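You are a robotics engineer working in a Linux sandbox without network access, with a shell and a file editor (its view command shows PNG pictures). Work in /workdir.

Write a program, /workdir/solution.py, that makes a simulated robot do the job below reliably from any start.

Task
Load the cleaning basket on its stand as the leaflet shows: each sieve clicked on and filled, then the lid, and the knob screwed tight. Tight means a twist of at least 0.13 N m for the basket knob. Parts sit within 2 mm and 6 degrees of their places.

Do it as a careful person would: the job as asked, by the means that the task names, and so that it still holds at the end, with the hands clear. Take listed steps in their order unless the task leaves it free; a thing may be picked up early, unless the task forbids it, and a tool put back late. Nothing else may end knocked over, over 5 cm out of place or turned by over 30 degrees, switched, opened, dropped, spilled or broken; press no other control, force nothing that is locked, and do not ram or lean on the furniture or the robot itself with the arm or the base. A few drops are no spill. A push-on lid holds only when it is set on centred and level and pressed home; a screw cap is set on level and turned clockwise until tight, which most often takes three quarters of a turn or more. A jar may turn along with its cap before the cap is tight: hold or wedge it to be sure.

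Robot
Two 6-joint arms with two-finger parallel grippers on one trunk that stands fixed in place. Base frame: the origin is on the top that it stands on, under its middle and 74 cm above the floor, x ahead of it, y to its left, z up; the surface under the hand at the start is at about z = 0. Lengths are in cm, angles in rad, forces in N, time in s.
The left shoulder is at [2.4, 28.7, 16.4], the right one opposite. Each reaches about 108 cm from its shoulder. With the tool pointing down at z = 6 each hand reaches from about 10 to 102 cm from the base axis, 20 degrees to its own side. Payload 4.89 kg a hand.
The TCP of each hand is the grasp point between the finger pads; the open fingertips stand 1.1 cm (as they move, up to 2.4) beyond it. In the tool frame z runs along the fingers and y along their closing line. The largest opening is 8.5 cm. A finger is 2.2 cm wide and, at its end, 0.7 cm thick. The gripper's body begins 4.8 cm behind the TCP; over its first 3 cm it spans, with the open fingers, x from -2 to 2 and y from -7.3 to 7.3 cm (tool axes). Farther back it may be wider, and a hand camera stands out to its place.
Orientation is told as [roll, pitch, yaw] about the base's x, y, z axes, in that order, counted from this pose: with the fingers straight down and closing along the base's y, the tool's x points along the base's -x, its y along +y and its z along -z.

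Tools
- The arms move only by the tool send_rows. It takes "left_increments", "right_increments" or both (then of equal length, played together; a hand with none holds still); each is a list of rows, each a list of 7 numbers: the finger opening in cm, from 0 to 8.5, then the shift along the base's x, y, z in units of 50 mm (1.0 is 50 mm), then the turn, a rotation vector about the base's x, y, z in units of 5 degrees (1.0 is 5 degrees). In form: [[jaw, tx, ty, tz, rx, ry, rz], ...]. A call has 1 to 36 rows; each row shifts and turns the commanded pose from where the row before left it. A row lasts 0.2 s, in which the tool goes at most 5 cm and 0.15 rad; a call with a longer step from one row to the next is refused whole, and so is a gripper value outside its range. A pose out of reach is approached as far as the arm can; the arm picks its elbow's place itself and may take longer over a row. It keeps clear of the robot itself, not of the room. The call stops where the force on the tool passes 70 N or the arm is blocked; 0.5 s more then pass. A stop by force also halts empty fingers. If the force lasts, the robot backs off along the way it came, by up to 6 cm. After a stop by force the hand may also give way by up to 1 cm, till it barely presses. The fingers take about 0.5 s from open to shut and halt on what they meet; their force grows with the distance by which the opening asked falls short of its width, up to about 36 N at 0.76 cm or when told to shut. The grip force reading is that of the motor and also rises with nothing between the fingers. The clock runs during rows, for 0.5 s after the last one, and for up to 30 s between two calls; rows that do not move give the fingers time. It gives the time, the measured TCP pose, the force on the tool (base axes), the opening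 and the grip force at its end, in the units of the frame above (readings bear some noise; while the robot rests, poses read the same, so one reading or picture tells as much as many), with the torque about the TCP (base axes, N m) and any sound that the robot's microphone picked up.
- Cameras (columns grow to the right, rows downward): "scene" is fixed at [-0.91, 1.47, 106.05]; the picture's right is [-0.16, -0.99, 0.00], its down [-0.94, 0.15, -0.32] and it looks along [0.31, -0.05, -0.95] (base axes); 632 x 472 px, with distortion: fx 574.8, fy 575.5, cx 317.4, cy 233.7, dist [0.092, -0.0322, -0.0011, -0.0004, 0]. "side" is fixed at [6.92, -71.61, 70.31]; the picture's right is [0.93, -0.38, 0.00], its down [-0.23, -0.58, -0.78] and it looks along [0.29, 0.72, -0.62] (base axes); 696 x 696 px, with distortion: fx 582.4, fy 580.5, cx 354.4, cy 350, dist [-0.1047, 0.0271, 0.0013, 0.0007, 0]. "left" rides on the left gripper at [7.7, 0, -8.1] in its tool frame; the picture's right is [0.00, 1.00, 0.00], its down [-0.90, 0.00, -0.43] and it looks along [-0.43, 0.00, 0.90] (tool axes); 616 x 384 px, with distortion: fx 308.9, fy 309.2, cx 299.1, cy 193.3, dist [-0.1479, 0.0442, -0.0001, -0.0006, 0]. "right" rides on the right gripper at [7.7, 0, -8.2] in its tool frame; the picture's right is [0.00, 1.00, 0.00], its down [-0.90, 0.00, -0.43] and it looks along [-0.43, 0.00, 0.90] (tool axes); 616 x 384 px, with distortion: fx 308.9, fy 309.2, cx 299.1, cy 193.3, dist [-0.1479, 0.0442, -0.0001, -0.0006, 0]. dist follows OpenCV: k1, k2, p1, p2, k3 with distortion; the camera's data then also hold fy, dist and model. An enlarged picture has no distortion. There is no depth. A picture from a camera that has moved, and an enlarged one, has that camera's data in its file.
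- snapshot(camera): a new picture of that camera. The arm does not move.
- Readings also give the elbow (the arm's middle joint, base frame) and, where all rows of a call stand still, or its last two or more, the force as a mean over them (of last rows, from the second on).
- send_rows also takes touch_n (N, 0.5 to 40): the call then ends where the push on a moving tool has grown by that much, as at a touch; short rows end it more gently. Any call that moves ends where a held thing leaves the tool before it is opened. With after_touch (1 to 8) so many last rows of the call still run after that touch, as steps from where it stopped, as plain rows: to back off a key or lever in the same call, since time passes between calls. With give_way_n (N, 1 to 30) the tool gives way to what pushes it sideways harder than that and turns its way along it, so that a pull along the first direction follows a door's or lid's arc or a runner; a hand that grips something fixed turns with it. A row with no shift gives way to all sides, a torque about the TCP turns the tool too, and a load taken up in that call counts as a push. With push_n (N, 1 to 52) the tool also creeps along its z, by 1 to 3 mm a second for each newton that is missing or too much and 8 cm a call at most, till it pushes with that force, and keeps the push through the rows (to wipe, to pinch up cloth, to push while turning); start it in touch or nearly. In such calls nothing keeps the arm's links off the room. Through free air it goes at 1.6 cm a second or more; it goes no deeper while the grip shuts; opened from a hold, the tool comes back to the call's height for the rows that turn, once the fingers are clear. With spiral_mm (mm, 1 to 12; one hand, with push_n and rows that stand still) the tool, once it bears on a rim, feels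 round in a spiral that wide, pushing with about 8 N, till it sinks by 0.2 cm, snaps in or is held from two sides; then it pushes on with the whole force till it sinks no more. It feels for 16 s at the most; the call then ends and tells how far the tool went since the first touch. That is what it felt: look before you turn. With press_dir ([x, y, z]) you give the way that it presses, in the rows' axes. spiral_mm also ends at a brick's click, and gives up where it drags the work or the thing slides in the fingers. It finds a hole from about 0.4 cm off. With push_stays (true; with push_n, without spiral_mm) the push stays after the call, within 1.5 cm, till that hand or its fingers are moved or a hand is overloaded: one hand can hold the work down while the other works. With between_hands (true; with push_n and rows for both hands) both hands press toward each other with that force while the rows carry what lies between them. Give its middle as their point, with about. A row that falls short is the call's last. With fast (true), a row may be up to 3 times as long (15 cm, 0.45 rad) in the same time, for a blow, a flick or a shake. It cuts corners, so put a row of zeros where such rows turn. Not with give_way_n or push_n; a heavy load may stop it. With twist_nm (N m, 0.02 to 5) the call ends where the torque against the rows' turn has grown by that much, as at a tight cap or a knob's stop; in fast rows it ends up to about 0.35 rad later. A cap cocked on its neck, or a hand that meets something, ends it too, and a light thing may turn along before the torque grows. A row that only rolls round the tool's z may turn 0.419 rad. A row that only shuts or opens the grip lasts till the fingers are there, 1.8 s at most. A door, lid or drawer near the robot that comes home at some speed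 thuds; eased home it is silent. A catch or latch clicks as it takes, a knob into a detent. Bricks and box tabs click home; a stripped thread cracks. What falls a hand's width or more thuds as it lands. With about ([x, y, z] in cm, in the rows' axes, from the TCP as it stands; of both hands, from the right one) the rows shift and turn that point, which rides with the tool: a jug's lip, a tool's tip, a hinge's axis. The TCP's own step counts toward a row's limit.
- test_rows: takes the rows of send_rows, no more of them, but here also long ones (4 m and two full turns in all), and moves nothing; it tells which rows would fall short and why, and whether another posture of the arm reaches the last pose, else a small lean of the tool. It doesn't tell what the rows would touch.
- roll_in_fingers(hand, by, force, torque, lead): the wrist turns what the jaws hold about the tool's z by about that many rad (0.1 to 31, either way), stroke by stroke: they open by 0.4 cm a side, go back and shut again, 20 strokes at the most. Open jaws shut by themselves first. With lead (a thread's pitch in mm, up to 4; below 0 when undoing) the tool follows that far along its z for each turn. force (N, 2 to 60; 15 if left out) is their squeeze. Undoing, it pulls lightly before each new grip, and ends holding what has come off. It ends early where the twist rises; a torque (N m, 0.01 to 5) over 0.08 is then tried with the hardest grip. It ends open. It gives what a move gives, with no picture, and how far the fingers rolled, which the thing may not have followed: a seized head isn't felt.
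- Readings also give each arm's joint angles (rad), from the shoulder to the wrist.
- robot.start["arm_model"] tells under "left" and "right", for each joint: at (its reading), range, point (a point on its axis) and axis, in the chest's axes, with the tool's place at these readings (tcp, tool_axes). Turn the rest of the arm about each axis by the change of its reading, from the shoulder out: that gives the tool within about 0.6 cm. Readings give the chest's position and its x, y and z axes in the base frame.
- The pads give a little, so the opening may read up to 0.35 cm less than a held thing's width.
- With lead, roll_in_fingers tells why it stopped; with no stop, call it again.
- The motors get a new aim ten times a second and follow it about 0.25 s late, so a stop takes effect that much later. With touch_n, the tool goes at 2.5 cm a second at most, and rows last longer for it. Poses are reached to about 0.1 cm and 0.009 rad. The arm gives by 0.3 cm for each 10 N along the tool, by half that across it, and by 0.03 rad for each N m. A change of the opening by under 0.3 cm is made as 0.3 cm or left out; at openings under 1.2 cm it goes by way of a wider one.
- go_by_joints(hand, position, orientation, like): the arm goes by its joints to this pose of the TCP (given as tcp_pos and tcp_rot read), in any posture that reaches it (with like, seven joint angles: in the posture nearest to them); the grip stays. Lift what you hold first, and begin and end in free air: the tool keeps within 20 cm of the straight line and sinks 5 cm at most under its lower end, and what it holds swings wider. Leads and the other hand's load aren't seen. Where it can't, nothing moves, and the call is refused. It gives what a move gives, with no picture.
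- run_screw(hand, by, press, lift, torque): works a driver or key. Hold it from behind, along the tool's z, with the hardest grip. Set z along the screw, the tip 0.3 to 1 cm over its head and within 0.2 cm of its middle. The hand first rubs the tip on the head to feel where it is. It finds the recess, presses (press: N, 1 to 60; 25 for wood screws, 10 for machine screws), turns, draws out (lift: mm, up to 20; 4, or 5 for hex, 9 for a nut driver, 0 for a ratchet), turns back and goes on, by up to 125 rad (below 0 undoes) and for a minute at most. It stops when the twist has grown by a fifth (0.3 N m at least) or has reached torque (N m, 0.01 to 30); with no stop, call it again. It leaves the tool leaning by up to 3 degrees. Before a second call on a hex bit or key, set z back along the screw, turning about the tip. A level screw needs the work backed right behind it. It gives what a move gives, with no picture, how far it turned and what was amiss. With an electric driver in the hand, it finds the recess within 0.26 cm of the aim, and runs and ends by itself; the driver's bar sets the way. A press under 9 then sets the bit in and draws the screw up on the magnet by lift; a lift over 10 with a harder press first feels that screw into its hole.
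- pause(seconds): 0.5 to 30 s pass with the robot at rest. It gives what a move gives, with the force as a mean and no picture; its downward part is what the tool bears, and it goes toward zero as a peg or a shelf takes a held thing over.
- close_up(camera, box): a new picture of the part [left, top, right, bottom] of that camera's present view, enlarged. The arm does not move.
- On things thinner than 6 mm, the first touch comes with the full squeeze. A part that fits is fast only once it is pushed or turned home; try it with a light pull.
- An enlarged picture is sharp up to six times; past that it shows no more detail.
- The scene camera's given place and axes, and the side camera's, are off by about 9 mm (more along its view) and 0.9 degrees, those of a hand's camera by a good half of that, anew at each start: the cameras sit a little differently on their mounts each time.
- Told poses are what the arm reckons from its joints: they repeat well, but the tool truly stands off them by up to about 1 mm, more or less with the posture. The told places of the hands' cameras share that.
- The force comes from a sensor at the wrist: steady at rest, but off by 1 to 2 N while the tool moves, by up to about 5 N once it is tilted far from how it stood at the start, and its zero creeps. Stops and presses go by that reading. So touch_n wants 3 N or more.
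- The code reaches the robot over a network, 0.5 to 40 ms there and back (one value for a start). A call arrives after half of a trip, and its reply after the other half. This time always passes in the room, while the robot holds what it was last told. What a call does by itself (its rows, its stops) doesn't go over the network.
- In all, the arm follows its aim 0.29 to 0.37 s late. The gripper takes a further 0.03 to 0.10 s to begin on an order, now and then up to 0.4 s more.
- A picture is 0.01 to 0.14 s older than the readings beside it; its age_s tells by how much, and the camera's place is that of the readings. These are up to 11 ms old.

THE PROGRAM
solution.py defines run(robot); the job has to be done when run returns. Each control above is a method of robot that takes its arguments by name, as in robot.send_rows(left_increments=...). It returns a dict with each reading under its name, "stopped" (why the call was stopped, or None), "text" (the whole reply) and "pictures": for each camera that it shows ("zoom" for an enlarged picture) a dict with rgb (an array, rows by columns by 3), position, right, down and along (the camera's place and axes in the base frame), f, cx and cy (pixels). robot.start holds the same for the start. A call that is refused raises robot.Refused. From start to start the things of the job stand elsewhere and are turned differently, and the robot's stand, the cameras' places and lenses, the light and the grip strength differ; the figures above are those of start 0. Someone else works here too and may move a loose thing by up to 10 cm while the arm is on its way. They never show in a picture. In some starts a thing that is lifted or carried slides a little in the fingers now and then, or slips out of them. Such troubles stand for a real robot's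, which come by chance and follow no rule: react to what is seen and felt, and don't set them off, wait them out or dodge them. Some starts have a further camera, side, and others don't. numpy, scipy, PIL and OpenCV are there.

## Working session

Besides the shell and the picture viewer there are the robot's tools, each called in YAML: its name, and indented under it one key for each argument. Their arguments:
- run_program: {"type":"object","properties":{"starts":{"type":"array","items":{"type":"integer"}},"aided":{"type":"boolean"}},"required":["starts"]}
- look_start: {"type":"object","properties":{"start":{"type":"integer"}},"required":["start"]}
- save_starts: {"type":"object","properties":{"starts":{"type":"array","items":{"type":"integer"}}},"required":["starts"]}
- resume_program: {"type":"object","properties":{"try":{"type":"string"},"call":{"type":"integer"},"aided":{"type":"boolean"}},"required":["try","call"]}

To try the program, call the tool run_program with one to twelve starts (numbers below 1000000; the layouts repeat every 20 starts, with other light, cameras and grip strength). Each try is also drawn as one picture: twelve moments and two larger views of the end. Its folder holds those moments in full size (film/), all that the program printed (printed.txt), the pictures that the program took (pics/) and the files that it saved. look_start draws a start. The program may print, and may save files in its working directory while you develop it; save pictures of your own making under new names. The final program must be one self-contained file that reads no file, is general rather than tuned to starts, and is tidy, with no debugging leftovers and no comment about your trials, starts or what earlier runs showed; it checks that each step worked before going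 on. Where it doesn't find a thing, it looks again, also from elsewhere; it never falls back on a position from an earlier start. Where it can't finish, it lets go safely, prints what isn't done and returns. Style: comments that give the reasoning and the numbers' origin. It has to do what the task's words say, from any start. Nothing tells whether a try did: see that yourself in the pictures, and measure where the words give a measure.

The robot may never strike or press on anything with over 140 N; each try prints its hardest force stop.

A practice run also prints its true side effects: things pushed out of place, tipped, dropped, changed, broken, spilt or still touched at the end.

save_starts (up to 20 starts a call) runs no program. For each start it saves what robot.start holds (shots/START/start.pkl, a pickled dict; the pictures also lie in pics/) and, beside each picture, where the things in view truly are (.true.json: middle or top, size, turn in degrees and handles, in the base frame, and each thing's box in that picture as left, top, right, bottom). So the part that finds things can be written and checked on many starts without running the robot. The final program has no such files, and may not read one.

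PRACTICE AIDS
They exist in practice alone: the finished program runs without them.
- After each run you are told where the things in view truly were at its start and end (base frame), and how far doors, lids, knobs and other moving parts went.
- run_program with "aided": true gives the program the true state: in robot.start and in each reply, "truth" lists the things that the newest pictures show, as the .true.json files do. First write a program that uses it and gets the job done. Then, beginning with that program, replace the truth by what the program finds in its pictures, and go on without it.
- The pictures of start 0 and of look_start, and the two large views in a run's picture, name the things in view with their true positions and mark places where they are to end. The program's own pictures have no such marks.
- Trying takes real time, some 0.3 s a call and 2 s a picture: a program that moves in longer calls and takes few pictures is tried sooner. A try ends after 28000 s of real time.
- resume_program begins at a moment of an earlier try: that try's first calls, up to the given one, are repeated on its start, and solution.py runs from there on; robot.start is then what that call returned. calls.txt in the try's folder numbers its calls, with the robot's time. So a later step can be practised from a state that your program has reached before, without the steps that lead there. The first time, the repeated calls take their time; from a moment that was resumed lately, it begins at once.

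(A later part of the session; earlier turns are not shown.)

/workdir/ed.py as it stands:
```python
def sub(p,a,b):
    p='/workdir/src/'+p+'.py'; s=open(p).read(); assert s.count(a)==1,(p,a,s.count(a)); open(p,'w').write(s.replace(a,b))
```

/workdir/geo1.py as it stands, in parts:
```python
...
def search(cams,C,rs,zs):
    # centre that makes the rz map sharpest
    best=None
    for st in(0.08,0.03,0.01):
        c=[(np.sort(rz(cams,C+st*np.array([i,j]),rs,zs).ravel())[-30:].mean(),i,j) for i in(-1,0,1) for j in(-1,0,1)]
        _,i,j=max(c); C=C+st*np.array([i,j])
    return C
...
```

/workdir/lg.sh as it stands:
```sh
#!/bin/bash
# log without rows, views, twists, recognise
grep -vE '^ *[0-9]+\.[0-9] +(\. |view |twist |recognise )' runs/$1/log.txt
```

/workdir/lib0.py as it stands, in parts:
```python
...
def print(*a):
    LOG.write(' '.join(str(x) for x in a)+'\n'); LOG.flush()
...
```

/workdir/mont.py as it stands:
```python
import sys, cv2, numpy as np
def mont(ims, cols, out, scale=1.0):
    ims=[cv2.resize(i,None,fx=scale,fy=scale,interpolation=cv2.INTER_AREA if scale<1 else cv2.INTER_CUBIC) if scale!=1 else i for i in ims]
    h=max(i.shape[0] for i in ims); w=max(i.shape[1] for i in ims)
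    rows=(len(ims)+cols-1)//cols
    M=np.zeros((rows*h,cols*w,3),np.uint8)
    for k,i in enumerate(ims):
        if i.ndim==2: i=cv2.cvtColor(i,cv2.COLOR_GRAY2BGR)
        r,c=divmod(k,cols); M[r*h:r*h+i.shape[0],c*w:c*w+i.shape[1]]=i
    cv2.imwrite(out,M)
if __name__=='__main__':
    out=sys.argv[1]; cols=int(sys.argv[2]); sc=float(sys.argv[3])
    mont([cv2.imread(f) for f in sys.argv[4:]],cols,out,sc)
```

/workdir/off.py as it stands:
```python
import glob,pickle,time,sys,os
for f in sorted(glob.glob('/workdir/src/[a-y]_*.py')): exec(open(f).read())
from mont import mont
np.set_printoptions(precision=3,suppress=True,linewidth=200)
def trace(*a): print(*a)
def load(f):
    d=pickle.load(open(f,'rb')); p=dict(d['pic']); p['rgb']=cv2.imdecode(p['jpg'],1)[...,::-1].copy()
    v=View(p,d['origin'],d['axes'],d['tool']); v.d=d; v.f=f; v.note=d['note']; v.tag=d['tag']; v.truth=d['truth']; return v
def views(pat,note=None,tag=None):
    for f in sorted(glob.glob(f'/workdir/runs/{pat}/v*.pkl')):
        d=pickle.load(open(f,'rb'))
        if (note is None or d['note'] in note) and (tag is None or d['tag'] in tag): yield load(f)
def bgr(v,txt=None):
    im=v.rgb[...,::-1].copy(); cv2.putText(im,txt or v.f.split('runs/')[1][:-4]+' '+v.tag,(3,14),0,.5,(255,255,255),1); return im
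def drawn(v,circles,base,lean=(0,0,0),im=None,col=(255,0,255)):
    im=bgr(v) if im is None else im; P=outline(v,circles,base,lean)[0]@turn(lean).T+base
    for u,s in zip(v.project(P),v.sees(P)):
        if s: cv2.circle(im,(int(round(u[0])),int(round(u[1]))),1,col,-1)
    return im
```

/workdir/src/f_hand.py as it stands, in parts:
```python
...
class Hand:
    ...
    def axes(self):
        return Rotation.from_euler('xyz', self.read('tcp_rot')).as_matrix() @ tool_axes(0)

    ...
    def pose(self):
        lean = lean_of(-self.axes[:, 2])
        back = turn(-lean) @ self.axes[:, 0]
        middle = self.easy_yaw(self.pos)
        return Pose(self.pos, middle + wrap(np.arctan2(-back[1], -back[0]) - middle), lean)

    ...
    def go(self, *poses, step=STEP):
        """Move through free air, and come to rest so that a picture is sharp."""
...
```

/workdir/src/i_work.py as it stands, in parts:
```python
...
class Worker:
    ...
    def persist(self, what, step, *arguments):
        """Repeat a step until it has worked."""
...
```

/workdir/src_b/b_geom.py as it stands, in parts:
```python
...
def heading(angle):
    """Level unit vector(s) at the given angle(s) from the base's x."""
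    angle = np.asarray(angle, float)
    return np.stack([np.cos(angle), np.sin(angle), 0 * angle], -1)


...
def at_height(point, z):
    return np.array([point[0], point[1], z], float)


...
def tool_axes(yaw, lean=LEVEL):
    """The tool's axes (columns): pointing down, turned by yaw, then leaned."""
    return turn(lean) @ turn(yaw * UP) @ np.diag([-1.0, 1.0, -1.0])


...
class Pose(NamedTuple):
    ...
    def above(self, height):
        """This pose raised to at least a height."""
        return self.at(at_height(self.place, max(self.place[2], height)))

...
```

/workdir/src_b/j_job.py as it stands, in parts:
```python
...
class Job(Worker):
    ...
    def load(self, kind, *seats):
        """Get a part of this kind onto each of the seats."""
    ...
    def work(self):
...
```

```bash
cd /workdir && python - <<'EOF'
import pickle,numpy as np,glob,json
L=[];R=[];names={}
for f in sorted(glob.glob('shots/*/start.pkl'),key=lambda f:int(f.split('/')[1])):
    s=pickle.load(open(f,'rb')); d=f[:-9]
    L.append(s['left_tcp_pos']+s['left_tcp_rot']);R.append(s['right_tcp_pos']+s['right_tcp_rot'])
    for j in glob.glob(d+'pics/*.true.json'):
        J=json.load(open(j))
        for t in (J if isinstance(J,list) else J.get('things',[])):
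            if 'foot_top_z' in t: names.setdefault(t['name'],[]).append(t['foot_top_z'][1])
    if s['left_tcp_pos'][2]<29.5 and s['left_tcp_pos'][0]>56 or s['right_tcp_pos'][2]<29.5 and s['right_tcp_pos'][0]>58: print(d,s['left_tcp_pos'],s['right_tcp_pos'])
L=np.array(L);R=np.array(R);print(len(L));print(L.min(0),L.max(0));print(R.min(0),R.max(0))
print({k:max(v) for k,v in names.items()})
EOF
./lg.sh 034_start74 | awk '$1>480 && $1<700' | grep -vE "survey (left|right)|truth|inspect" | cut -c1-170
```

```text
shots/2/ [53.72, 16.14, 35.47] [62.48, -35.28, 28.92]
shots/3/ [56.01, 3.4, 25.31] [46.35, -43.37, 31.22]
shots/4/ [60.8, 25.26, 25.87] [56.02, -25.25, 31.3]
shots/9/ [56.08, 1.57, 24.68] [39.72, -47.73, 25.94]
shots/10/ [59.59, 19.08, 29.18] [45.92, -32.26, 25.06]
shots/18/ [60.24, 22.15, 29.71] [64.88, -40.94, 28.06]
shots/73/ [63.99, 9.77, 25.56] [52.41, -43.2, 34.53]
shots/202/ [54.15, 14.75, 26.73] [66.12, -37.99, 28.37]
shots/204/ [52.26, 20.46, 33.21] [68.47, -30.9, 27.18]
shots/213/ [55.04, 10.82, 28.73] [60.96, -45.13, 27.04]
shots/216/ [56.03, 4.0, 26.95] [47.12, -41.52, 31.53]
shots/217/ [64.06, 9.3, 25.32] [58.98, -34.81, 35.5]
shots/320/ [55.38, 8.83, 28.71] [61.14, -39.14, 27.29]
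shots/322/ [64.84, 22.58, 28.62] [50.57, -24.1, 29.71]
shots/325/ [58.51, 18.03, 27.08] [67.28, -37.14, 25.24]
shots/326/ [54.47, 13.5, 25.53] [68.0, -35.16, 24.67]
shots/330/ [58.26, 20.6, 27.94] [51.61, -37.92, 26.89]
shots/331/ [66.93, 21.72, 25.34] [54.83, -41.56, 28.33]
shots/332/ [57.31, 22.51, 30.21] [60.64, -30.55, 26.64]
shots/337/ [53.93, 15.49, 27.03] [61.56, -42.03, 25.43]
61
[ 3.870e+01 -4.340e+00  2.454e+01 -2.000e-03 -2.000e-03 -5.000e-03] [6.693e+01 2.526e+01 3.547e+01 3.000e-03 2.000e-03 2.000e-03]
[ 3.972e+01 -5.988e+01  2.467e+01 -4.000e-03 -2.000e-03 -2.000e-03] [ 6.847e+01 -1.947e+01  3.550e+01  2.000e-03  2.000e-03  7.000e-03]
{'empty steel case': 2.4, 'gold bezel': 2.1, 'copper case cover': 2.1, 'gauze lid': 1.1, 'red rimmed sieve': 3.1, 'yellow rimmed sieve': 3.1, 'blue rimmed sieve': 4.4, 'basket knob': 1.7, 'winding key': 3.9, 'ratchet wheel': 1.6, 'basket leaflet': 26.5, 'pallet anchor': 4.5, 'movement leaflet': 26.5, 'case parts board': 1.8, 'wheel board': 1.7}
 481.6 in_fingers gold bezel [-0.028 -0.035  0.087] [-0.378  0.14   0.   ] 0.000 0.872 3.440
 481.6 spot [ 38.2 -13.2   0. ]
 493.9 lowered gold bezel [ 0.01   0.07  -0.023] [-0.1  0.8  0.4]
 496.6 plan right [0.   0.   3.45 0.25] [ 38.2 -13.2   0. ] [0. 0. 0.] gap 1.615 1.000
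 500.2 seen gold bezel [ 38.234 -13.15   -0.082] [-0.    -0.001  0.   ] 0.000 0.858 UPTURNED
 510.4 last [-0.008  0.006  0.044] [-0.002  0.002  0.   ] 0.906 short 0.267
 514.9 in_fingers gold bezel [-0.061 -0.004 -0.01 ] [-0.002 -0.004  0.   ] 0.000 0.905 3.480
 530.8 passed 3.440 [0.5 4.8 5.4] [ 1.4  0.5 -3. ] 3.480
 540.7 in_fingers gold bezel [ 0.136  0.12  -0.119] [0.015 0.003 0.   ] 0.000 0.755 3.440
 540.7 spot [ 38.2 -13.2   0. ]
 558.9 lowered gold bezel [-0.05  0.03  0.22] [-0.5  0.1  1. ]
 565.5 plan right [0.   0.   3.45 0.25] [ 38.2 -13.2   0. ] [0. 0. 0.] gap 1.615 1.000
 568.8 seen gold bezel [ 38.224 -13.424  -0.081] [-0.006 -0.008  0.   ] 0.000 0.833 
 578.2 last [0.004 0.017 0.029] [-0.002 -0.009  0.   ] 0.847 short 0.230
 583.4 in_fingers gold bezel [ 0.018  0.094 -0.017] [ 0.002 -0.011  0.   ] -0.038 0.726 3.440
 593.2 lowered gold bezel [-0.042  0.054  0.035] [-0.1  0.3  0.7]
 598.7 found gold bezel [ 24.882 -22.793   1.581] [-0.    -0.001  0.   ] 0.935
 598.7 plan right [0.   0.   3.45 0.25] [ 24.882 -22.793   1.581] [-0.    -0.001  0.   ] gap 1.408 1.000
 602.7 seen gold bezel [ 24.883 -22.774   1.601] [ 0.005 -0.004  0.   ] 0.000 0.807 
 610.2 last [-0.013 -0.001 -0.008] [0.    0.002 0.   ] 0.822 short 0.000
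 616.6 in_fingers gold bezel [-0.072 -0.087 -0.064] [-0.003  0.     0.   ] 1.008 0.703 3.440
 626.7 lowered gold bezel [-0.052  0.003  0.132] [-0.7  0.   5.4]
 632.7 found gold bezel [ 22.731 -28.613   1.542] [-0.005 -0.006  0.   ] 0.925
 632.7 plan right [0.   0.25 3.45 0.25] [ 22.731 -28.613   1.542] [-0.005 -0.006  0.   ] gap 1.901 4.250
 639.0 seen gold bezel [ 22.693 -28.605   1.631] [-0.001  0.006  0.   ] 0.000 0.793 
 648.5 last [ 0.03   0.031 -0.062] [-0.001 -0.004  0.   ] 0.685 short 0.000
 651.9 in_fingers gold bezel [0.04  0.078 0.041] [ 0.001 -0.006  0.   ] 0.000 0.671 3.440
 651.9 spot [ 36.6 -29.2   0. ]
 661.1 lowered gold bezel [ 0.03  -0.     0.261] [0.2 0.1 0.6]
 663.8 plan right [0.   0.   3.45 0.25] [ 36.6 -29.2   0. ] [0. 0. 0.] gap 2.333 1.000
 668.1 seen gold bezel [ 36.647 -29.145  -0.04 ] [ 0.    -0.002  0.   ] 0.000 0.836 
 679.3 last [ 0.001 -0.003  0.008] [-0.002 -0.004  0.   ] 0.852 short 0.260
 686.2 in_fingers gold bezel [-0.074  0.061 -0.036] [ 0.003 -0.012  0.   ] -1.082 0.726 3.440
 694.4 lowered gold bezel [-0.054 -0.019 -0.018] [0.  0.8 0.8]
```

```bash
cd /workdir && cat > /tmp/e3.py <<'EOF'
import sys; sys.path.insert(0,'/workdir')
from ed import sub
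sub('j_job','''    def find_stand(self, hand):
''','''    def come_forward(self):
        """A hand may start with its fingers behind a leaflet, which is 26.5 cm high.
        So each rises straight up first, and stays high until it is over the open table."""
        for hand in self.busy:
            hand.go(hand.pose.above(35.0))
            hand.go(hand.rest.above(35.0))

    def find_stand(self, hand):
''')
sub('j_job','''    def work(self):
''','''    def work(self):
        self.persist('raising the hands', self.come_forward)
''')
EOF
python /tmp/e3.py; cat > lf.py <<'EOF'
# has a leaflet moved between the first and the last film frame?
import glob,json,cv2,numpy as np,sys,os,re
def leaflets(n):
    out={}
    for d in (n%20,200+n%20,320+n%20):
        for j in glob.glob(f'/workdir/shots/{d}/pics/*.true.json'):
            J=json.load(open(j))
            for t in (J if isinstance(J,list) else J.get('things',[])):
                if 'leaflet' in t['name']: out[t['name']]=t
    return out
for d in sorted(sum((glob.glob(f'/workdir/runs/{p}') for p in sys.argv[1:]),[])):
    n=int(d.split('start')[1]); F=sorted(glob.glob(d+'/film/*.png'))
    if len(F)<2 or not os.path.exists(d+'/pics/000_scene.json'): continue
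    c=json.load(open(d+'/pics/000_scene.json')); A=cv2.imread(F[0],0); P0=cv2.imread(d+'/pics/000_scene.png',0)
    R=np.array([c['right'],c['down'],c['along']]); s=A.shape[1]/P0.shape[1]; res=[]
    for name,t in leaflets(n).items():
        a=np.radians(t['yaw']+90); u=np.array([np.cos(a),np.sin(a),0]); w=np.array([-np.sin(a),np.cos(a),0]); m=np.array([*t['centre'][:2],0])
        Q=np.array([m+u*x+w*y+[0,0,z] for x,y,z in((-8,-19,3),(-8,19,3),(5,19,24),(5,-19,24))]); l=(Q-c['position'])@R.T
        px=(l[:,:2]/l[:,2:]*c['f']+[c['cx'],c['cy']])*s; M=np.zeros_like(A); cv2.fillPoly(M,[px.astype(np.int32)],255)
        p=cv2.goodFeaturesToTrack(A,150,0.02,4,mask=M)
        if p is None: res.append(f'{name[:6]} -'); continue
        best=None
        for f in F[-1:]:
            B=cv2.imread(f,0); q,ok,err=cv2.calcOpticalFlowPyrLK(A,B,p,None,winSize=(15,15),maxLevel=2); g=(ok[:,0]==1)&(err[:,0]<8)
            dd=np.linalg.norm((q-p)[g,0],axis=1); best=(g.sum(),len(p),np.median(dd) if g.any() else -1)
        res.append(f'{name[:6]} {best[0]}/{best[1]} {best[2]:.1f}px'+(' <<<' if best[2]>0.7 or best[0]<12 else ''))
    print(d.split('/')[-1],*res,sep='  ')
EOF
python lf.py '02[0-7]*' '03[124]*'
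```

```text
020_start6  basket 150/150 0.0px
021_start0  basket 108/150 0.0px
021_start11  basket 93/150 0.1px
021_start14  basket 82/150 10.4px <<<
021_start17  basket 25/150 19.0px <<<
021_start6  basket 115/150 0.0px
021_start9  basket 111/150 0.0px
022_start1  basket 28/150 0.1px  moveme 0/2 -1.0px <<<
022_start18  basket 62/150 0.0px  moveme 19/65 0.1px
022_start2  basket 41/150 0.1px
022_start5  basket 25/150 0.0px
022_start7  basket 47/150 0.0px
022_start8  basket 57/150 0.1px
023_start11  basket 94/150 0.1px
023_start2  basket 122/150 0.0px
023_start3  basket 82/150 0.0px  moveme 0/5 -1.0px <<<
023_start4  basket 115/150 0.0px
023_start7  basket 126/150 0.0px
023_start8  basket 129/150 0.0px
024_start1  basket 104/150 0.0px  moveme 0/2 -1.0px <<<
024_start13  basket 108/150 0.0px  moveme 0/9 -1.0px <<<
024_start15  basket 81/150 0.1px  moveme 1/9 0.0px <<<
025_start21  basket 118/150 0.0px  moveme -
025_start25  basket 118/150 0.0px
025_start28  basket 100/149 0.0px
025_start30  basket 97/135 0.0px
025_start32  basket 65/150 0.0px
025_start33  basket 68/150 0.0px  moveme -
025_start35  basket 11/80 0.1px <<<  moveme 36/117 0.0px
025_start36  basket 43/112 0.0px  moveme 2/53 0.2px <<<
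025_start38  basket 88/150 0.0px  moveme 0/57 -1.0px <<<
025_start39  basket 87/150 0.0px  moveme 0/5 -1.0px <<<
026_start40  basket 83/143 0.1px
026_start42  basket 137/150 0.0px
026_start46  basket 100/150 0.0px
026_start50  basket 96/150 0.0px
027_start60  basket 92/139 0.0px
027_start61  basket 98/150 0.0px  moveme 4/81 17.2px <<<
027_start62  basket 97/150 0.0px
027_start63  basket 14/56 0.0px  moveme -
027_start64  basket 127/150 0.0px
027_start65  basket 120/150 0.0px
027_start66  basket 127/139 0.0px
027_start67  basket 91/144 0.0px
027_start68  basket 29/134 0.1px
027_start69  basket 40/110 0.0px
031_start1  basket 103/150 0.0px  moveme 1/2 138.2px <<<
031_start2  basket 122/150 0.0px
031_start3  basket 83/150 0.0px  moveme 0/5 -1.0px <<<
031_start5  basket 78/150 0.0px
031_start8  basket 129/150 0.0px
031_start9  basket 111/150 0.0px
032_start70  basket 41/92 0.0px
032_start71  basket 110/150 0.0px
032_start72  basket 103/148 0.1px
034_start73  basket 0/117 -1.0px <<<  moveme 15/91 0.0px
034_start74  basket 83/150 0.0px
```

```bash
cd /workdir && python - <<'EOF'
import cv2,glob,numpy as np
rows=[]
for d in ('021_start14','021_start17','027_start61'):
    F=sorted(glob.glob(f'runs/{d}/film/*.png')); ims=[cv2.resize(cv2.imread(F[i]),(380,284)) for i in (0,1,4,8,11)]
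    for im,i in zip(ims,(0,1,4,8,11)): cv2.putText(im,d+' '+F[i].split('/')[-1],(3,14),0,.5,(0,255,255),1)
    rows.append(np.hstack(ims))
cv2.imwrite('v/a.png',np.vstack(rows))
EOF
head -5 runs/021_start14/log.txt | cut -c1-150; head -5 runs/021_start17/log.txt | cut -c1-150
```

```text
   0.0 STEP finding the stand 0
   3.9    . r 16  [35.95, -34.01, 27.93] [0.0, 0.002, 0.0] F [-0.2, 0.3, -0.1] Tz 0.000 w 8.520 0.100 
   6.5    . l 10  [19.93, 20.03, 35.99] [-0.001, -0.002, 0.0] F [0.7, -0.3, -0.1] Tz 0.000 w 8.520 0.100 
   6.5    view 1 find_stand
   9.5    . l 9  [31.01, -0.34, 20.03] [0.002, 0.0, 0.0] F [0.1, 0.4, 0.0] Tz 0.000 w 8.520 0.100 
   0.0 STEP finding the stand 0
   4.0    . r 16  [35.93, -33.96, 27.9] [0.002, 0.0, 0.0] F [-0.3, -0.3, 0.2] Tz 0.000 w 8.500 0.200 
   6.9    . l 11  [19.92, 20.01, 36.01] [0.0, 0.0, 0.0] F [-0.4, -0.1, -0.2] Tz -0.020 w 8.500 0.000 
   6.9    view 1 find_stand
  10.0    . l 9  [30.02, 0.03, 19.99] [0.002, 0.0, 0.0] F [0.0, 0.8, 0.2] Tz -0.020 w 8.500 0.200 
```

View /workdir/v/a.png

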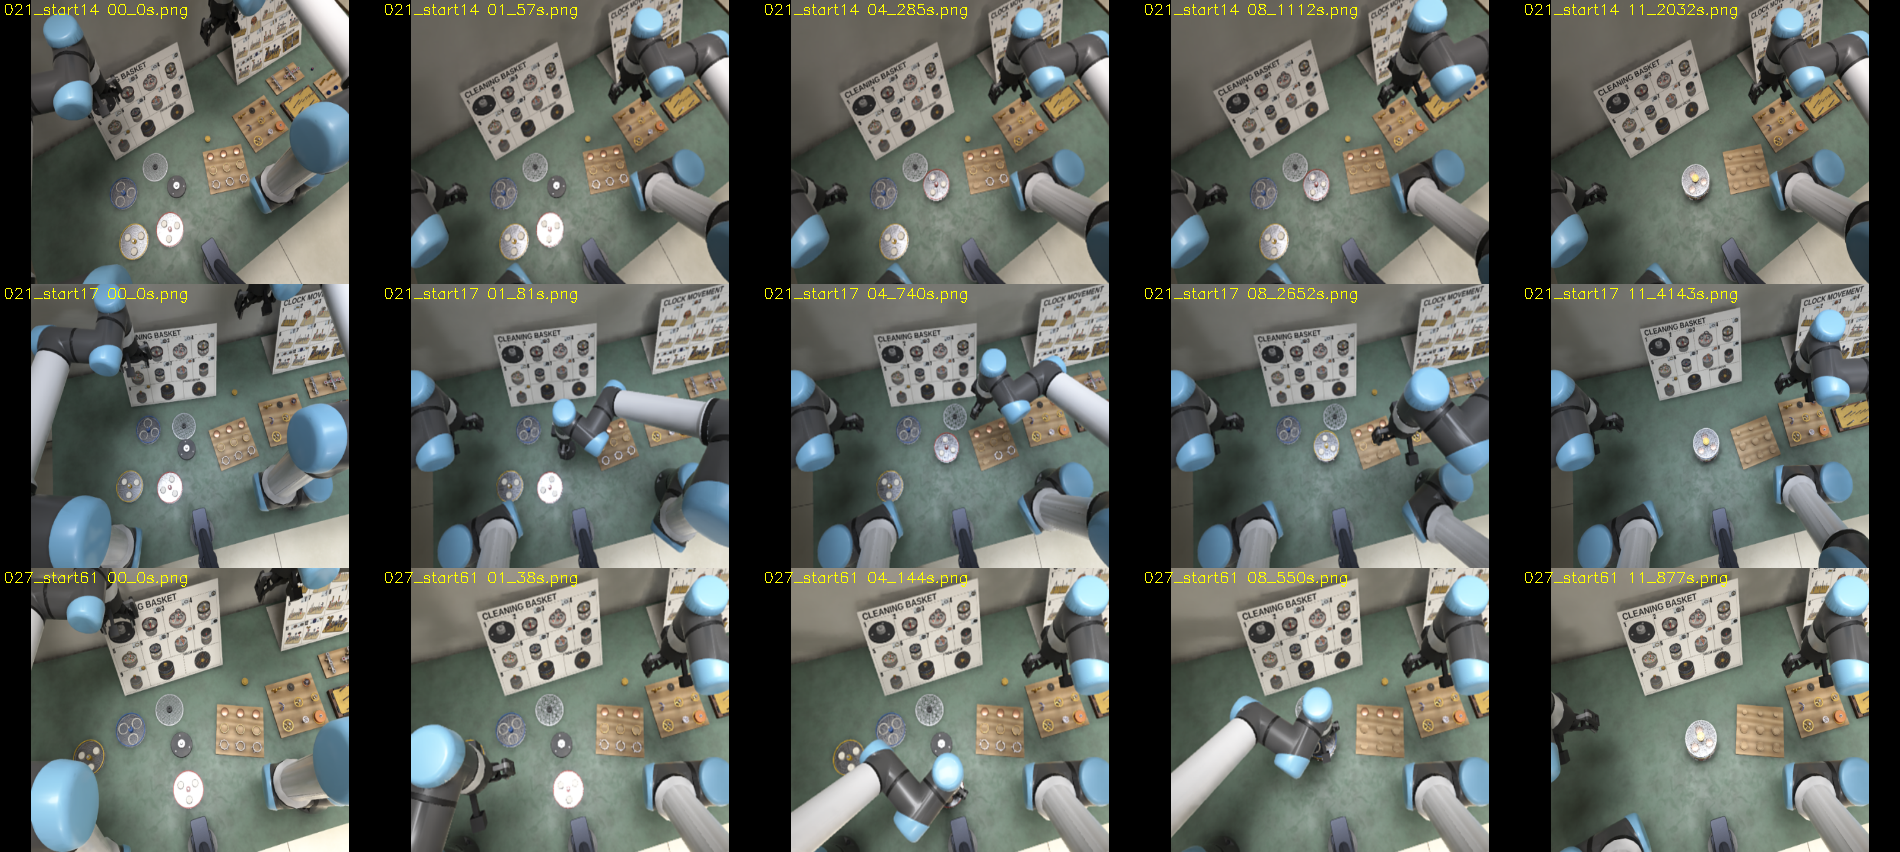

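```bash
cd /workdir && cat > lf2.py <<'EOF'
# least gap between the hand (as balls) and the basket leaflet's face, at the logged poses
from off import *
import json,re
from lf_ import leaflets
def gap(place,axes,t):
    a=np.radians(t['yaw']+90); u=heading(a); w=heading(a+np.pi/2); m=at_height(t['centre'],0)
    B=np.array([(0,4.3,1,0.6),(0,-4.3,1,0.6),(0,4.8,-6.3,2.4),(0,-4.8,-6.3,2.4),(0,0,-8.5,3.9),(0,0,-13,4.2),(8.3,0,-10,3.2),(0,0,-20,5),(0,0,-28,6)])
    P=place+B[:,:3]@axes.T-m; x,y,z=P@u,P@w,P[:,2]
    s=np.linspace(0,1,40); fx,fz=-9.65+16.3*s,26.5*s
    d=np.hypot(np.hypot(x[:,None]-fx,z[:,None]-fz).min(1),np.maximum(np.abs(y)-21,0))-B[:,3]
    return d.min(),int(d.argmin())
for d in sorted(sum((glob.glob(f'/workdir/runs/{p}') for p in sys.argv[1:]),[])):
    if not os.path.exists(d+'/log.txt'): continue
    n=int(d.split('start')[1]); LF=leaflets(n); out=[]
    for l in open(d+'/log.txt'):
        m=re.match(r'\s*([\d.]+)\s+\. ([lr]) .*?\[([-\d., ]+)\] \[([-\d., e]+)\] F \[([-\d., ]+)\]',l)
        if not m: continue
        p=np.array(eval(m[3])); R=Rotation.from_euler('xyz',eval(m[4])).as_matrix()@tool_axes(0)
        for name,t in LF.items():
            g,i=gap(p,R,t); out.append((round(g,1),name[:4],i,float(m[1]),m[2],m[3],m[4],m[5]))
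    out.sort(); print(d.split('/')[-1],*[o for o in out[:1]+[o for o in out[1:4] if o[0]<0.5]],sep='\n    ' if out[0][0]<0.5 else ' ')
EOF
sed -n '2,10p' lf.py > lf_.py; python lf2.py '02[0-6]*' '03[124]*' | cut -c1-170
```

```text
021_start0 (np.float64(3.3), 'bask', 0, 1142.0, 'r', '49.51, -22.32, 2.9', '-0.005, -0.005, -0.005', '0.0, -0.7, -0.1')
021_start11 (np.float64(16.8), 'bask', 1, 1004.2, 'r', '35.6, -3.41, 11.38', '0.0, 0.005, 1.075', '-0.6, -0.3, 0.1')
021_start14
    (np.float64(-1.6), 'bask', 3, 601.7, 'l', '64.47, 9.89, 17.29', '-0.022, -0.005, 0.677', '-29.9, 13.7, 9.0')
    (np.float64(-1.6), 'bask', 3, 602.7, 'l', '64.5, 9.82, 17.24', '-0.035, -0.007, 0.677', '-54.5, 18.3, 17.7')
    (np.float64(-1.6), 'bask', 3, 603.8, 'l', '64.51, 9.8, 17.24', '-0.037, -0.007, 0.676', '-54.0, 17.5, 17.3')
    (np.float64(-1.6), 'bask', 3, 604.6, 'l', '64.51, 9.79, 17.24', '-0.035, -0.007, 0.676', '-54.1, 17.2, 17.5')
021_start17
    (np.float64(-2.0), 'bask', 3, 3500.2, 'l', '64.11, 12.91, 17.12', '-0.002, 0.0, 0.695', '-7.3, 4.8, 4.3')
    (np.float64(-1.5), 'bask', 3, 3445.1, 'r', '60.57, -17.64, 17.1', '-0.002, 0.004, 0.698', '-1.3, -0.2, 0.5')
    (np.float64(-0.6), 'bask', 3, 3357.8, 'l', '60.36, 0.01, 16.97', '0.002, -0.004, 0.702', '-1.6, 1.8, 1.8')
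    (np.float64(-0.2), 'bask', 3, 3384.6, 'r', '58.44, -14.3, 17.01', '0.0, -0.002, 0.7', '-0.8, -0.7, 0.1')
021_start6 (np.float64(6.8), 'bask', 0, 1159.3, 'l', '44.66, 1.42, 2.9', '-0.007, -0.002, -0.392', '0.1, -0.5, 0.3')
021_start9 (np.float64(4.6), 'bask', 1, 254.7, 'r', '41.5, -19.61, 2.18', '0.0, 0.0, 0.195', '-0.1, -0.4, 0.5')
022_start1 (np.float64(8.6), 'bask', 0, 251.5, 'r', '45.48, -30.46, 3.27', '0.002, 0.0, -0.004', '0.5, -0.1, 0.4')
022_start18 (np.float64(7.0), 'bask', 1, 52.2, 'r', '48.02, 26.17, 7.35', '-0.004, 0.0, -0.002', '0.2, -0.3, 0.2')
022_start2 (np.float64(5.0), 'bask', 0, 263.6, 'r', '48.91, -0.66, 5.89', '0.001, 0.002, 0.0', '-0.2, -0.1, -0.4')
022_start5 (np.float64(7.2), 'bask', 1, 79.1, 'r', '48.26, 19.57, 7.38', '0.005, 0.0, -0.002', '0.2, -0.1, -0.4')
022_start7 (np.float64(7.6), 'bask', 1, 287.2, 'r', '47.22, -0.81, 5.84', '-0.002, 0.003, 0.0', '-0.8, 0.3, 0.1')
022_start8 (np.float64(6.2), 'bask', 0, 294.4, 'r', '47.23, -29.3, 2.88', '-0.002, 0.0, -0.007', '-0.9, 0.3, 0.7')
023_start11 (np.float64(10.1), 'bask', 0, 1091.6, 'r', '42.87, -8.08, 2.91', '-0.002, -0.003, 0.002', '-0.3, -0.1, 0.8')
023_start2 (np.float64(9.9), 'bask', 1, 539.0, 'l', '41.9, 15.87, 4.01', '-0.001, 0.002, 0.004', '1.1, 0.2, -0.1')
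023_start3 (np.float64(6.8), 'bask', 4, 401.0, 'r', '41.41, -26.09, 2.46', '0.002, 0.249, 0.681', '-0.3, -0.9, 4.1')
023_start4 (np.float64(9.7), 'bask', 1, 528.3, 'l', '43.92, 20.34, 4.02', '-0.004, -0.007, -0.007', '0.4, 0.0, 0.8')
023_start7 (np.float64(7.5), 'bask', 0, 699.6, 'r', '43.7, -0.39, 2.98', '0.0, 0.003, -0.593', '-0.3, 0.1, -0.5')
023_start8 (np.float64(6.2), 'bask', 0, 811.3, 'r', '47.27, -29.2, 2.89', '-0.002, -0.004, 0.002', '-0.5, -0.2, 1.5')
024_start1 (np.float64(7.5), 'bask', 0, 1494.0, 'l', '43.5, 1.83, 2.83', '0.005, -0.002, -0.396', '0.0, 0.8, 0.7')
024_start13 (np.float64(2.6), 'bask', 2, 1045.0, 'r', '38.64, -10.59, 2.54', '-0.005, 0.632, -1.0', '-1.3, 1.1, 0.6')
024_start15 (np.float64(7.3), 'bask', 0, 2200.3, 'r', '43.59, -8.96, 2.91', '-0.003, 0.007, -0.608', '-0.5, 0.0, 0.1')
025_start21 (np.float64(7.5), 'bask', 0, 650.5, 'l', '43.5, 1.95, 2.9', '0.0, 0.0, -0.401', '0.8, -0.5, 1.0')
025_start25 (np.float64(7.7), 'bask', 0, 871.6, 'l', '42.87, 0.95, 2.87', '0.0, 0.001, -0.599', '-0.4, -0.2, 0.0')
025_start28 (np.float64(6.1), 'bask', 0, 844.1, 'r', '47.33, -29.16, 2.79', '-0.007, 0.003, 0.0', '-0.4, 0.7, -0.4')
025_start30 (np.float64(3.0), 'bask', 1, 366.6, 'r', '44.64, -15.04, 2.16', '0.0, 0.0, 0.279', '0.3, -0.1, 0.2')
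025_start32 (np.float64(8.1), 'bask', 0, 916.0, 'l', '43.29, 1.89, 3.34', '-0.002, 0.0, -0.401', '0.7, 0.8, 0.2')
025_start33 (np.float64(7.6), 'bask', 0, 655.4, 'r', '36.96, -32.28, 3.78', '-0.002, 0.005, 0.002', '0.2, 0.0, -0.1')
025_start35 (np.float64(8.0), 'bask', 0, 956.6, 'r', '43.57, -8.82, 2.85', '0.0, 0.007, -0.405', '0.3, -0.2, -0.5')
025_start36 (np.float64(7.5), 'bask', 0, 714.6, 'r', '37.83, -5.27, 2.83', '0.002, -0.002, -0.593', '0.4, -0.2, 0.3')
025_start38 (np.float64(7.0), 'bask', 1, 750.9, 'r', '43.94, -1.78, 2.99', '-0.003, 0.002, 0.401', '1.4, -0.8, 0.6')
025_start39 (np.float64(7.5), 'bask', 0, 839.2, 'r', '45.94, -18.57, 2.84', '0.0, 0.007, 0.002', '0.8, -0.3, 0.1')
026_start40 (np.float64(3.1), 'bask', 1, 1229.3, 'r', '46.19, -2.43, 3.65', '0.0, -0.007, 1.197', '-0.3, -0.8, 0.5')
026_start42 (np.float64(8.8), 'bask', 1, 816.6, 'l', '39.1, 12.07, 3.94', '0.0, -0.003, 1.197', '0.0, 1.4, 0.6')
026_start46 (np.float64(5.7), 'bask', 0, 763.8, 'r', '43.82, -1.31, 3.68', '0.0, 0.0, -1.199', '-0.1, 0.4, 0.3')
026_start50 (np.float64(5.7), 'bask', 1, 685.6, 'l', '38.96, 1.04, 2.86', '-0.003, 0.0, 1.199', '0.8, -1.2, -1.2')
031_start1 (np.float64(2.0), 'bask', 7, 919.5, 'r', '50.26, -13.54, 17.47', '-0.003, 0.815, -0.005', '0.1, 1.5, 2.6')
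031_start2 (np.float64(11.4), 'bask', 0, 123.5, 'r', '41.43, -13.56, 3.82', '0.007, 0.007, -0.005', '0.0, 0.1, 0.1')
031_start3 (np.float64(1.2), 'bask', 0, 770.4, 'r', '47.87, -20.4, 8.98', '-0.003, -0.002, -1.053', '0.2, -0.8, 0.5')
031_start5 (np.float64(3.2), 'bask', 1, 355.1, 'r', '51.31, -15.72, 9.04', '0.0, 0.0, 0.503', '-0.4, 0.1, -0.3')
031_start8 (np.float64(2.7), 'bask', 0, 598.6, 'r', '51.03, -23.58, 9.02', '-0.004, -0.002, -1.061', '-0.1, -0.1, 0.8')
031_start9 (np.float64(1.9), 'bask', 0, 451.1, 'r', '41.49, -19.75, 2.32', '0.002, 0.0, -1.051', '-0.2, -0.6, 1.0')
032_start70 (np.float64(7.5), 'bask', 0, 943.9, 'r', '37.16, 11.88, 2.38', '0.012, -0.831, -0.802', '0.3, -3.1, 0.7')
032_start71 (np.float64(4.5), 'bask', 1, 2857.4, 'l', '46.29, 1.23, 2.25', '0.003, 0.0, 0.518', '0.3, 0.6, -0.6')
032_start72 (np.float64(10.5), 'bask', 0, 886.2, 'r', '47.13, -5.42, 17.03', '-0.005, 0.004, -0.696', '-0.1, 0.4, 0.2')
034_start73 (np.float64(21.0), 'bask', 0, 4.0, 'r', '36.0, -33.97, 28.04', '0.002, 0.0, 0.0', '-0.2, -0.3, -0.4')
034_start74 (np.float64(10.2), 'bask', 0, 2280.4, 'l', '42.28, 4.58, 2.91', '0.007, -0.005, -0.199', '-0.1, -0.3, 0.0')
```

```bash
cd /workdir && grep -l "not where it was" runs/02[5-7]*/printed.txt runs/01*/printed.txt 2>/dev/null | head -30; for d in runs/025* runs/026* runs/01[5-9]*; do [ -f $d/log.txt ] && grep -B3 -A14 "SETBACK.*not where" $d/log.txt >/dev/null && { echo == $d; ./lg.sh ${d#runs/} | grep -B2 -A6 "SETBACK.*not where" | grep -E "plan|SETBACK" | cut -c1-120 | head -4; }; done; cat runs/027*/printed.txt
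```

```text
runs/025_start25/printed.txt
runs/025_start38/printed.txt
runs/026_start42/printed.txt
runs/026_start50/printed.txt
runs/027_start63/printed.txt
runs/027_start66/printed.txt
runs/027_start69/printed.txt
runs/018_start0/printed.txt
runs/018_start2/printed.txt
runs/018_start3/printed.txt
runs/018_start4/printed.txt
runs/019_start1/printed.txt
runs/019_start11/printed.txt
runs/019_start14/printed.txt
runs/019_start17/printed.txt
runs/019_start9/printed.txt
== runs/025_start25
 443.3 plan left [0.   0.   1.68 0.25] [35.974 37.826  0.065] [-0.001  0.001  0.   ] gap 12.399 1.000
 445.1 SETBACK clicking on the yellow sieve the yellow sieve is not where it was
 456.6 plan left [0.   0.   1.68 0.25] [33.822 44.517  0.058] [-0.002 -0.     0.   ] gap 18.534 1.000
== runs/025_start38
 505.7 plan left [0.   0.   1.68 0.25] [40.806 21.322 -0.004] [-0.001  0.005  0.   ] gap 11.851 1.000
 509.2 SETBACK clicking on the blue sieve the blue sieve is not where it was
 520.3 plan left [0.   0.   1.68 0.25] [44.462 28.366  0.044] [0.    0.003 0.   ] gap 19.601 1.000
== runs/026_start42
 544.9 plan left [0.   0.   1.68 0.25] [36.521 31.354  0.101] [-0.003 -0.003  0.   ] gap 7.149 1.000
 549.4 SETBACK clicking on the yellow sieve the yellow sieve is not where it was
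 560.5 plan left [0.   0.   1.68 0.25] [30.339 26.967  0.084] [-0.001 -0.002  0.   ] gap 7.628 1.000
== runs/026_start50
 287.4 plan left [0.   0.   1.68 0.25] [20.6 20.4  0. ] [0. 0. 0.] gap 9.819 1.000
 291.3 SETBACK clicking on the yellow sieve the yellow sieve is not where it was
 302.1 plan left [-0.6   0.25  1.68  0.25] [20.751 29.648  0.108] [ 0.001 -0.002  0.   ] gap 11.702 4.430
== runs/018_start0
 625.6 plan left Grip(yaw=np.float64(2.0999999999999974), pitch=0.25, width=3.07) [28.536  2.852  7.963] gap 0.014
 630.1 SETBACK putting in a copper cover the copper cover is not where it was
 643.9 plan right Grip(yaw=np.float64(0.5999999999999983), pitch=0, width=3.07) [ 29.272 -31.13    1.395] gap 1.033
== runs/018_start2
 294.1 plan right Grip(yaw=-1.3264502315156905, pitch=0, width=3.92) [ 29.699 -15.22    1.643] gap 1.057
 335.6 SETBACK putting in a steel case the steel case is not where it was
 353.8 SETBACK putting in a steel case no grip reaches the steel case
 435.9 plan right Grip(yaw=np.float64(-1.3322676295501878e-15), pitch=0, width=3.48) [ 30.733 -21.195   1.933] gap 1.404
== runs/018_start3
 681.0 plan right Grip(yaw=np.float64(-2.1), pitch=0.25, width=3.07) [23.934 -8.065  7.813] gap 0.096
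 687.3 SETBACK putting in a copper cover the copper cover is not where it was
 697.0 plan right Grip(yaw=np.float64(-2.1), pitch=0.25, width=3.07) [23.887 -8.174  7.984] gap 0.009
 703.1 SETBACK putting in a copper cover the copper cover is not where it was
== runs/018_start4
 554.5 plan right Grip(yaw=np.float64(-2.1), pitch=0.25, width=3.07) [28.878 -3.146  7.87 ] gap 0.090
 560.7 SETBACK putting in a copper cover the copper cover is not where it was
 570.7 plan right Grip(yaw=np.float64(-2.1), pitch=0.25, width=3.07) [28.914 -3.122  7.814] gap 0.099
 577.1 SETBACK putting in a copper cover the copper cover is not where it was
== runs/019_start1
 378.1 plan left Grip(yaw=np.float64(-1.3322676295501878e-15), pitch=0, width=1.68) [34.93  34.418  0.034] gap 7.804
 380.0 SETBACK setting on the yellow sieve the yellow sieve is not where it was
 392.1 plan left Grip(yaw=np.float64(-1.3322676295501878e-15), pitch=0, width=1.68) [39.254 30.215 -0.048] gap 3.587
== runs/019_start11
 150.2 plan left Grip(yaw=np.float64(-1.3322676295501878e-15), pitch=0, width=1.68) [16.871 13.559  0.055] gap 5.904
 153.2 SETBACK setting on the red sieve the red sieve is not where it was
 166.1 plan left Grip(yaw=np.float64(-1.3322676295501878e-15), pitch=0.25, width=1.68) [12.994 19.44  -0.074] gap 10.991
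 669.2 plan right Grip(yaw=np.float64(-1.3322676295501878e-15), pitch=0.25, width=3.05) [ 20.232 -26.039   0.398] gap 14
== runs/019_start14
 413.0 plan right Grip(yaw=np.float64(-1.3322676295501878e-15), pitch=0.25, width=3.45) [ 22.676 -28.687   1.505] gap 3.
 418.8 SETBACK putting in a gold bezel the gold bezel is not where it was
 433.9 plan right Grip(yaw=np.float64(-1.3322676295501878e-15), pitch=0.25, width=3.45) [ 22.651 -28.732   1.603] gap 3.
 730.6 plan right Grip(yaw=np.float64(-1.3322676295501878e-15), pitch=0, width=3.05) [ 32.159 -17.431   0.911] gap 4.657
== runs/019_start17
 695.1 plan right Grip(yaw=np.float64(-0.600000000000001), pitch=0, width=2.2) [40.216 -0.647  0.141] gap 0.377
 699.9 SETBACK setting on the lid the gauze lid is not where it was
 709.1 plan right Grip(yaw=np.float64(0.2999999999999985), pitch=0, width=2.2) [30.29  -0.039  8.909] gap 0.353
 711.6 SETBACK setting on the lid the gauze lid is not where it was
== runs/019_start9
 597.3 plan left Grip(yaw=np.float64(-1.3322676295501878e-15), pitch=0, width=1.68) [38.925  9.696  0.029] gap 10.228
 600.7 SETBACK setting on the blue sieve the blue sieve is not where it was
 614.1 plan left Grip(yaw=np.float64(-1.3322676295501878e-15), pitch=0, width=1.68) [31.886  4.929  0.016] gap 4.916
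The basket is loaded and its knob is tight.
clicking on the red sieve: the left hand did not arrive (stopped in row 6 (left hand): the held thing left the tool; the commanded pose is now the measured one)
The basket is loaded and its knob is tight.
putting in the copper covers: the right hand did not arrive (stopped in row 8 (right hand): the held thing left the tool; the commanded pose is now the measured one)
The basket is loaded and its knob is tight.
clicking on the red sieve: the red sieve is not where it was
putting in the steel cases: the right hand did not arrive (stopped in row 5 (right hand): the held thing left the tool; the commanded pose is now the measured one)
The basket is loaded and its knob is tight.
The basket is loaded and its knob is tight.
making room: the basket knob is not between the fingers
The basket is loaded and its knob is tight.
putting in the copper covers: the right hand did not arrive (stopped in row 20 (right hand): the held thing left the tool; the commanded pose is now the measured one)
putting in the copper covers: the fingers met something above the copper cover
putting in the copper covers: the copper cover is not where it was
putting in the copper covers: the fingers met something above the copper cover
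putting in the copper covers: the fingers met something above the copper cover
putting in the copper covers: the fingers met something above the copper cover
putting in the copper covers: the copper cover is not where it was
putting in the copper covers: the fingers met something above the copper cover
putting in the copper covers: the fingers met something above the copper cover
putting in the copper covers: the fingers met something above the copper cover
putting in the copper covers: the copper cover is not where it was
putting in the copper covers: the copper cover is not where it was
Not done: putting in the copper covers, and the steps after it.
clicking on the red sieve: the fingers met something above the red sieve
The basket is loaded and its knob is tight.
The basket is loaded and its knob is tight.
clicking on the red sieve: the red sieve is not where it was
The basket is loaded and its knob is tight.
```

```bash
cd /workdir && python - <<'EOF'
import glob,json,re,numpy as np
ST={}
for d in glob.glob('runs/02[1-6]*/log.txt')+glob.glob('runs/01[4-9]*/log.txt')+glob.glob('runs/03*/log.txt'):
    n=int(d.split('start')[1].split('/')[0])%20
    for l in open(d):
        if 'calibrated left' in l:
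            v=l.split('[')[1].split(']')[0].split(); ST[n]=(float(v[6]),float(v[7])); break
for n in range(20):
    T={}
    for d in (n,200+n,320+n):
        for j in glob.glob(f'shots/{d}/pics/*.true.json'):
            J=json.load(open(j))
            for t in (J if isinstance(J,list) else J.get('things',[])):
                if re.search('sieve|lid|knob|basket leaflet',t['name']): T[t['name'].split()[0]+t['name'].split()[-1][:2]]=t['centre'][:2]
    s=np.round(np.array(ST.get(n,(np.nan,np.nan)))*2)/2
    print(n,s,{k:v for k,v in T.items()})
EOF
```

```text
0 [30.5 -0. ] {'gauzeli': [43.0, -1.5], 'redsi': [25.9, 15.9], 'yellowsi': [32.9, 33.2], 'bluesi': [41.7, 15.3], 'basketkn': [49.4, -22.4], 'basketle': [62.6, 0.0]}
1 [30.5 -0. ] {'gauzeli': [43.5, 1.9], 'redsi': [16.2, 0.9], 'yellowsi': [35.0, 34.5], 'bluesi': [40.1, 18.0], 'basketkn': [45.4, -30.5], 'basketle': [63.0, -2.4]}
2 [30.5  0. ] {'gauzeli': [40.4, -0.6], 'redsi': [21.3, 13.7], 'yellowsi': [36.5, 31.4], 'bluesi': [41.9, 15.8], 'basketkn': [21.6, -4.2], 'basketle': [62.5, -4.3]}
3 [25.5 -5. ] {'gauzeli': [37.5, -4.4], 'redsi': [21.8, 7.5], 'yellowsi': [9.1, 22.7], 'bluesi': [38.7, 10.4], 'basketkn': [17.0, -3.2], 'basketle': [58.5, -2.1]}
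4 [30.5 -0. ] {'gauzeli': [43.3, 6.5], 'redsi': [28.2, 14.3], 'yellowsi': [30.4, 35.1], 'bluesi': [43.9, 20.4], 'basketkn': [7.4, -17.5], 'basketle': [63.4, -1.9]}
5 [30.5  0. ] {'gauzeli': [42.8, 0.9], 'redsi': [27.7, 17.7], 'yellowsi': [36.1, 37.8], 'bluesi': [44.0, 16.9], 'basketkn': [24.7, 3.1], 'basketle': [62.9, -2.0]}
6 [30.5 -0. ] {'gauzeli': [44.7, 1.4], 'redsi': [19.6, 14.4], 'yellowsi': [36.8, 31.0], 'bluesi': [42.6, 14.9], 'basketkn': [35.9, -8.7], 'basketle': [63.3, -4.7]}
7 [30.5  0. ] {'gauzeli': [43.6, -0.4], 'redsi': [21.6, 14.4], 'yellowsi': [44.0, 35.7], 'bluesi': [42.0, 16.0], 'basketkn': [20.3, -3.5], 'basketle': [63.6, 0.4]}
8 [ 30.5 -10. ] {'gauzeli': [44.3, -7.7], 'redsi': [15.6, -1.9], 'yellowsi': [43.1, 24.2], 'bluesi': [41.6, 8.0], 'basketkn': [47.2, -29.3], 'basketle': [62.9, -9.0]}
9 [ 25.5 -10. ] {'gauzeli': [37.7, -9.4], 'redsi': [18.9, 7.8], 'yellowsi': [17.7, 26.4], 'bluesi': [39.0, 9.7], 'basketkn': [20.6, -5.3], 'basketle': [57.0, -13.2]}
10 [25.5  0. ] {'gauzeli': [38.9, 1.1], 'redsi': [14.4, 10.3], 'yellowsi': [19.4, 28.5], 'bluesi': [40.5, 25.9], 'basketkn': [19.0, -7.5], 'basketle': [58.6, 0.0]}
11 [30.5  0. ] {'gauzeli': [42.8, -8.1], 'redsi': [17.0, 13.6], 'yellowsi': [42.9, 29.4], 'bluesi': [42.4, 14.7], 'basketkn': [20.4, 2.9], 'basketle': [63.1, -5.7]}
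12 [30.5 -0. ] {'gauzeli': [43.3, 1.9], 'redsi': [25.3, 11.5], 'yellowsi': [34.3, 33.3], 'bluesi': [44.6, 15.8], 'basketkn': [44.0, -25.7], 'basketle': [62.8, 1.0]}
13 [25.5 -5. ] {'gauzeli': [16.4, 6.6], 'redsi': [34.8, 27.9], 'yellowsi': [11.7, 25.7], 'bluesi': [37.0, 11.0], 'basketkn': [7.0, -20.8], 'basketle': [55.8, -8.0]}
14 [30.5  0. ] {'gauzeli': [42.2, 4.5], 'redsi': [18.8, 9.8], 'yellowsi': [23.0, 24.0], 'bluesi': [40.2, 20.8], 'basketkn': [39.4, -22.1], 'basketle': [63.2, -2.5]}
15 [ 30.5 -10. ] {'gauzeli': [43.6, -8.9], 'redsi': [16.2, -2.6], 'yellowsi': [26.9, 24.2], 'bluesi': [40.3, 9.1], 'basketkn': [26.7, -1.4], 'basketle': [63.3, -8.2]}
16 [25.5 -5. ] {'gauzeli': [37.9, -5.3], 'redsi': [19.1, 9.7], 'yellowsi': [18.3, 28.4], 'bluesi': [39.0, 11.3], 'basketkn': [12.3, -15.3], 'basketle': [57.9, -6.3]}
17 [30.5  0. ] {'gauzeli': [40.2, -0.7], 'redsi': [17.8, 10.2], 'yellowsi': [22.1, 27.3], 'bluesi': [42.0, 16.0], 'basketkn': [49.0, -28.2], 'basketle': [61.4, 0.9]}
18 [30.5  0. ] {'gauzeli': [44.0, -1.7], 'redsi': [19.3, 8.8], 'yellowsi': [23.2, 40.2], 'bluesi': [40.9, 21.4], 'basketkn': [44.4, -13.1], 'basketle': [62.6, 0.0]}
19 [30.5 -0. ] {'gauzeli': [43.2, 0.5], 'redsi': [16.4, 15.3], 'yellowsi': [25.4, 38.6], 'bluesi': [42.7, 17.5], 'basketkn': [45.8, -18.6], 'basketle': [63.5, 1.3]}
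```

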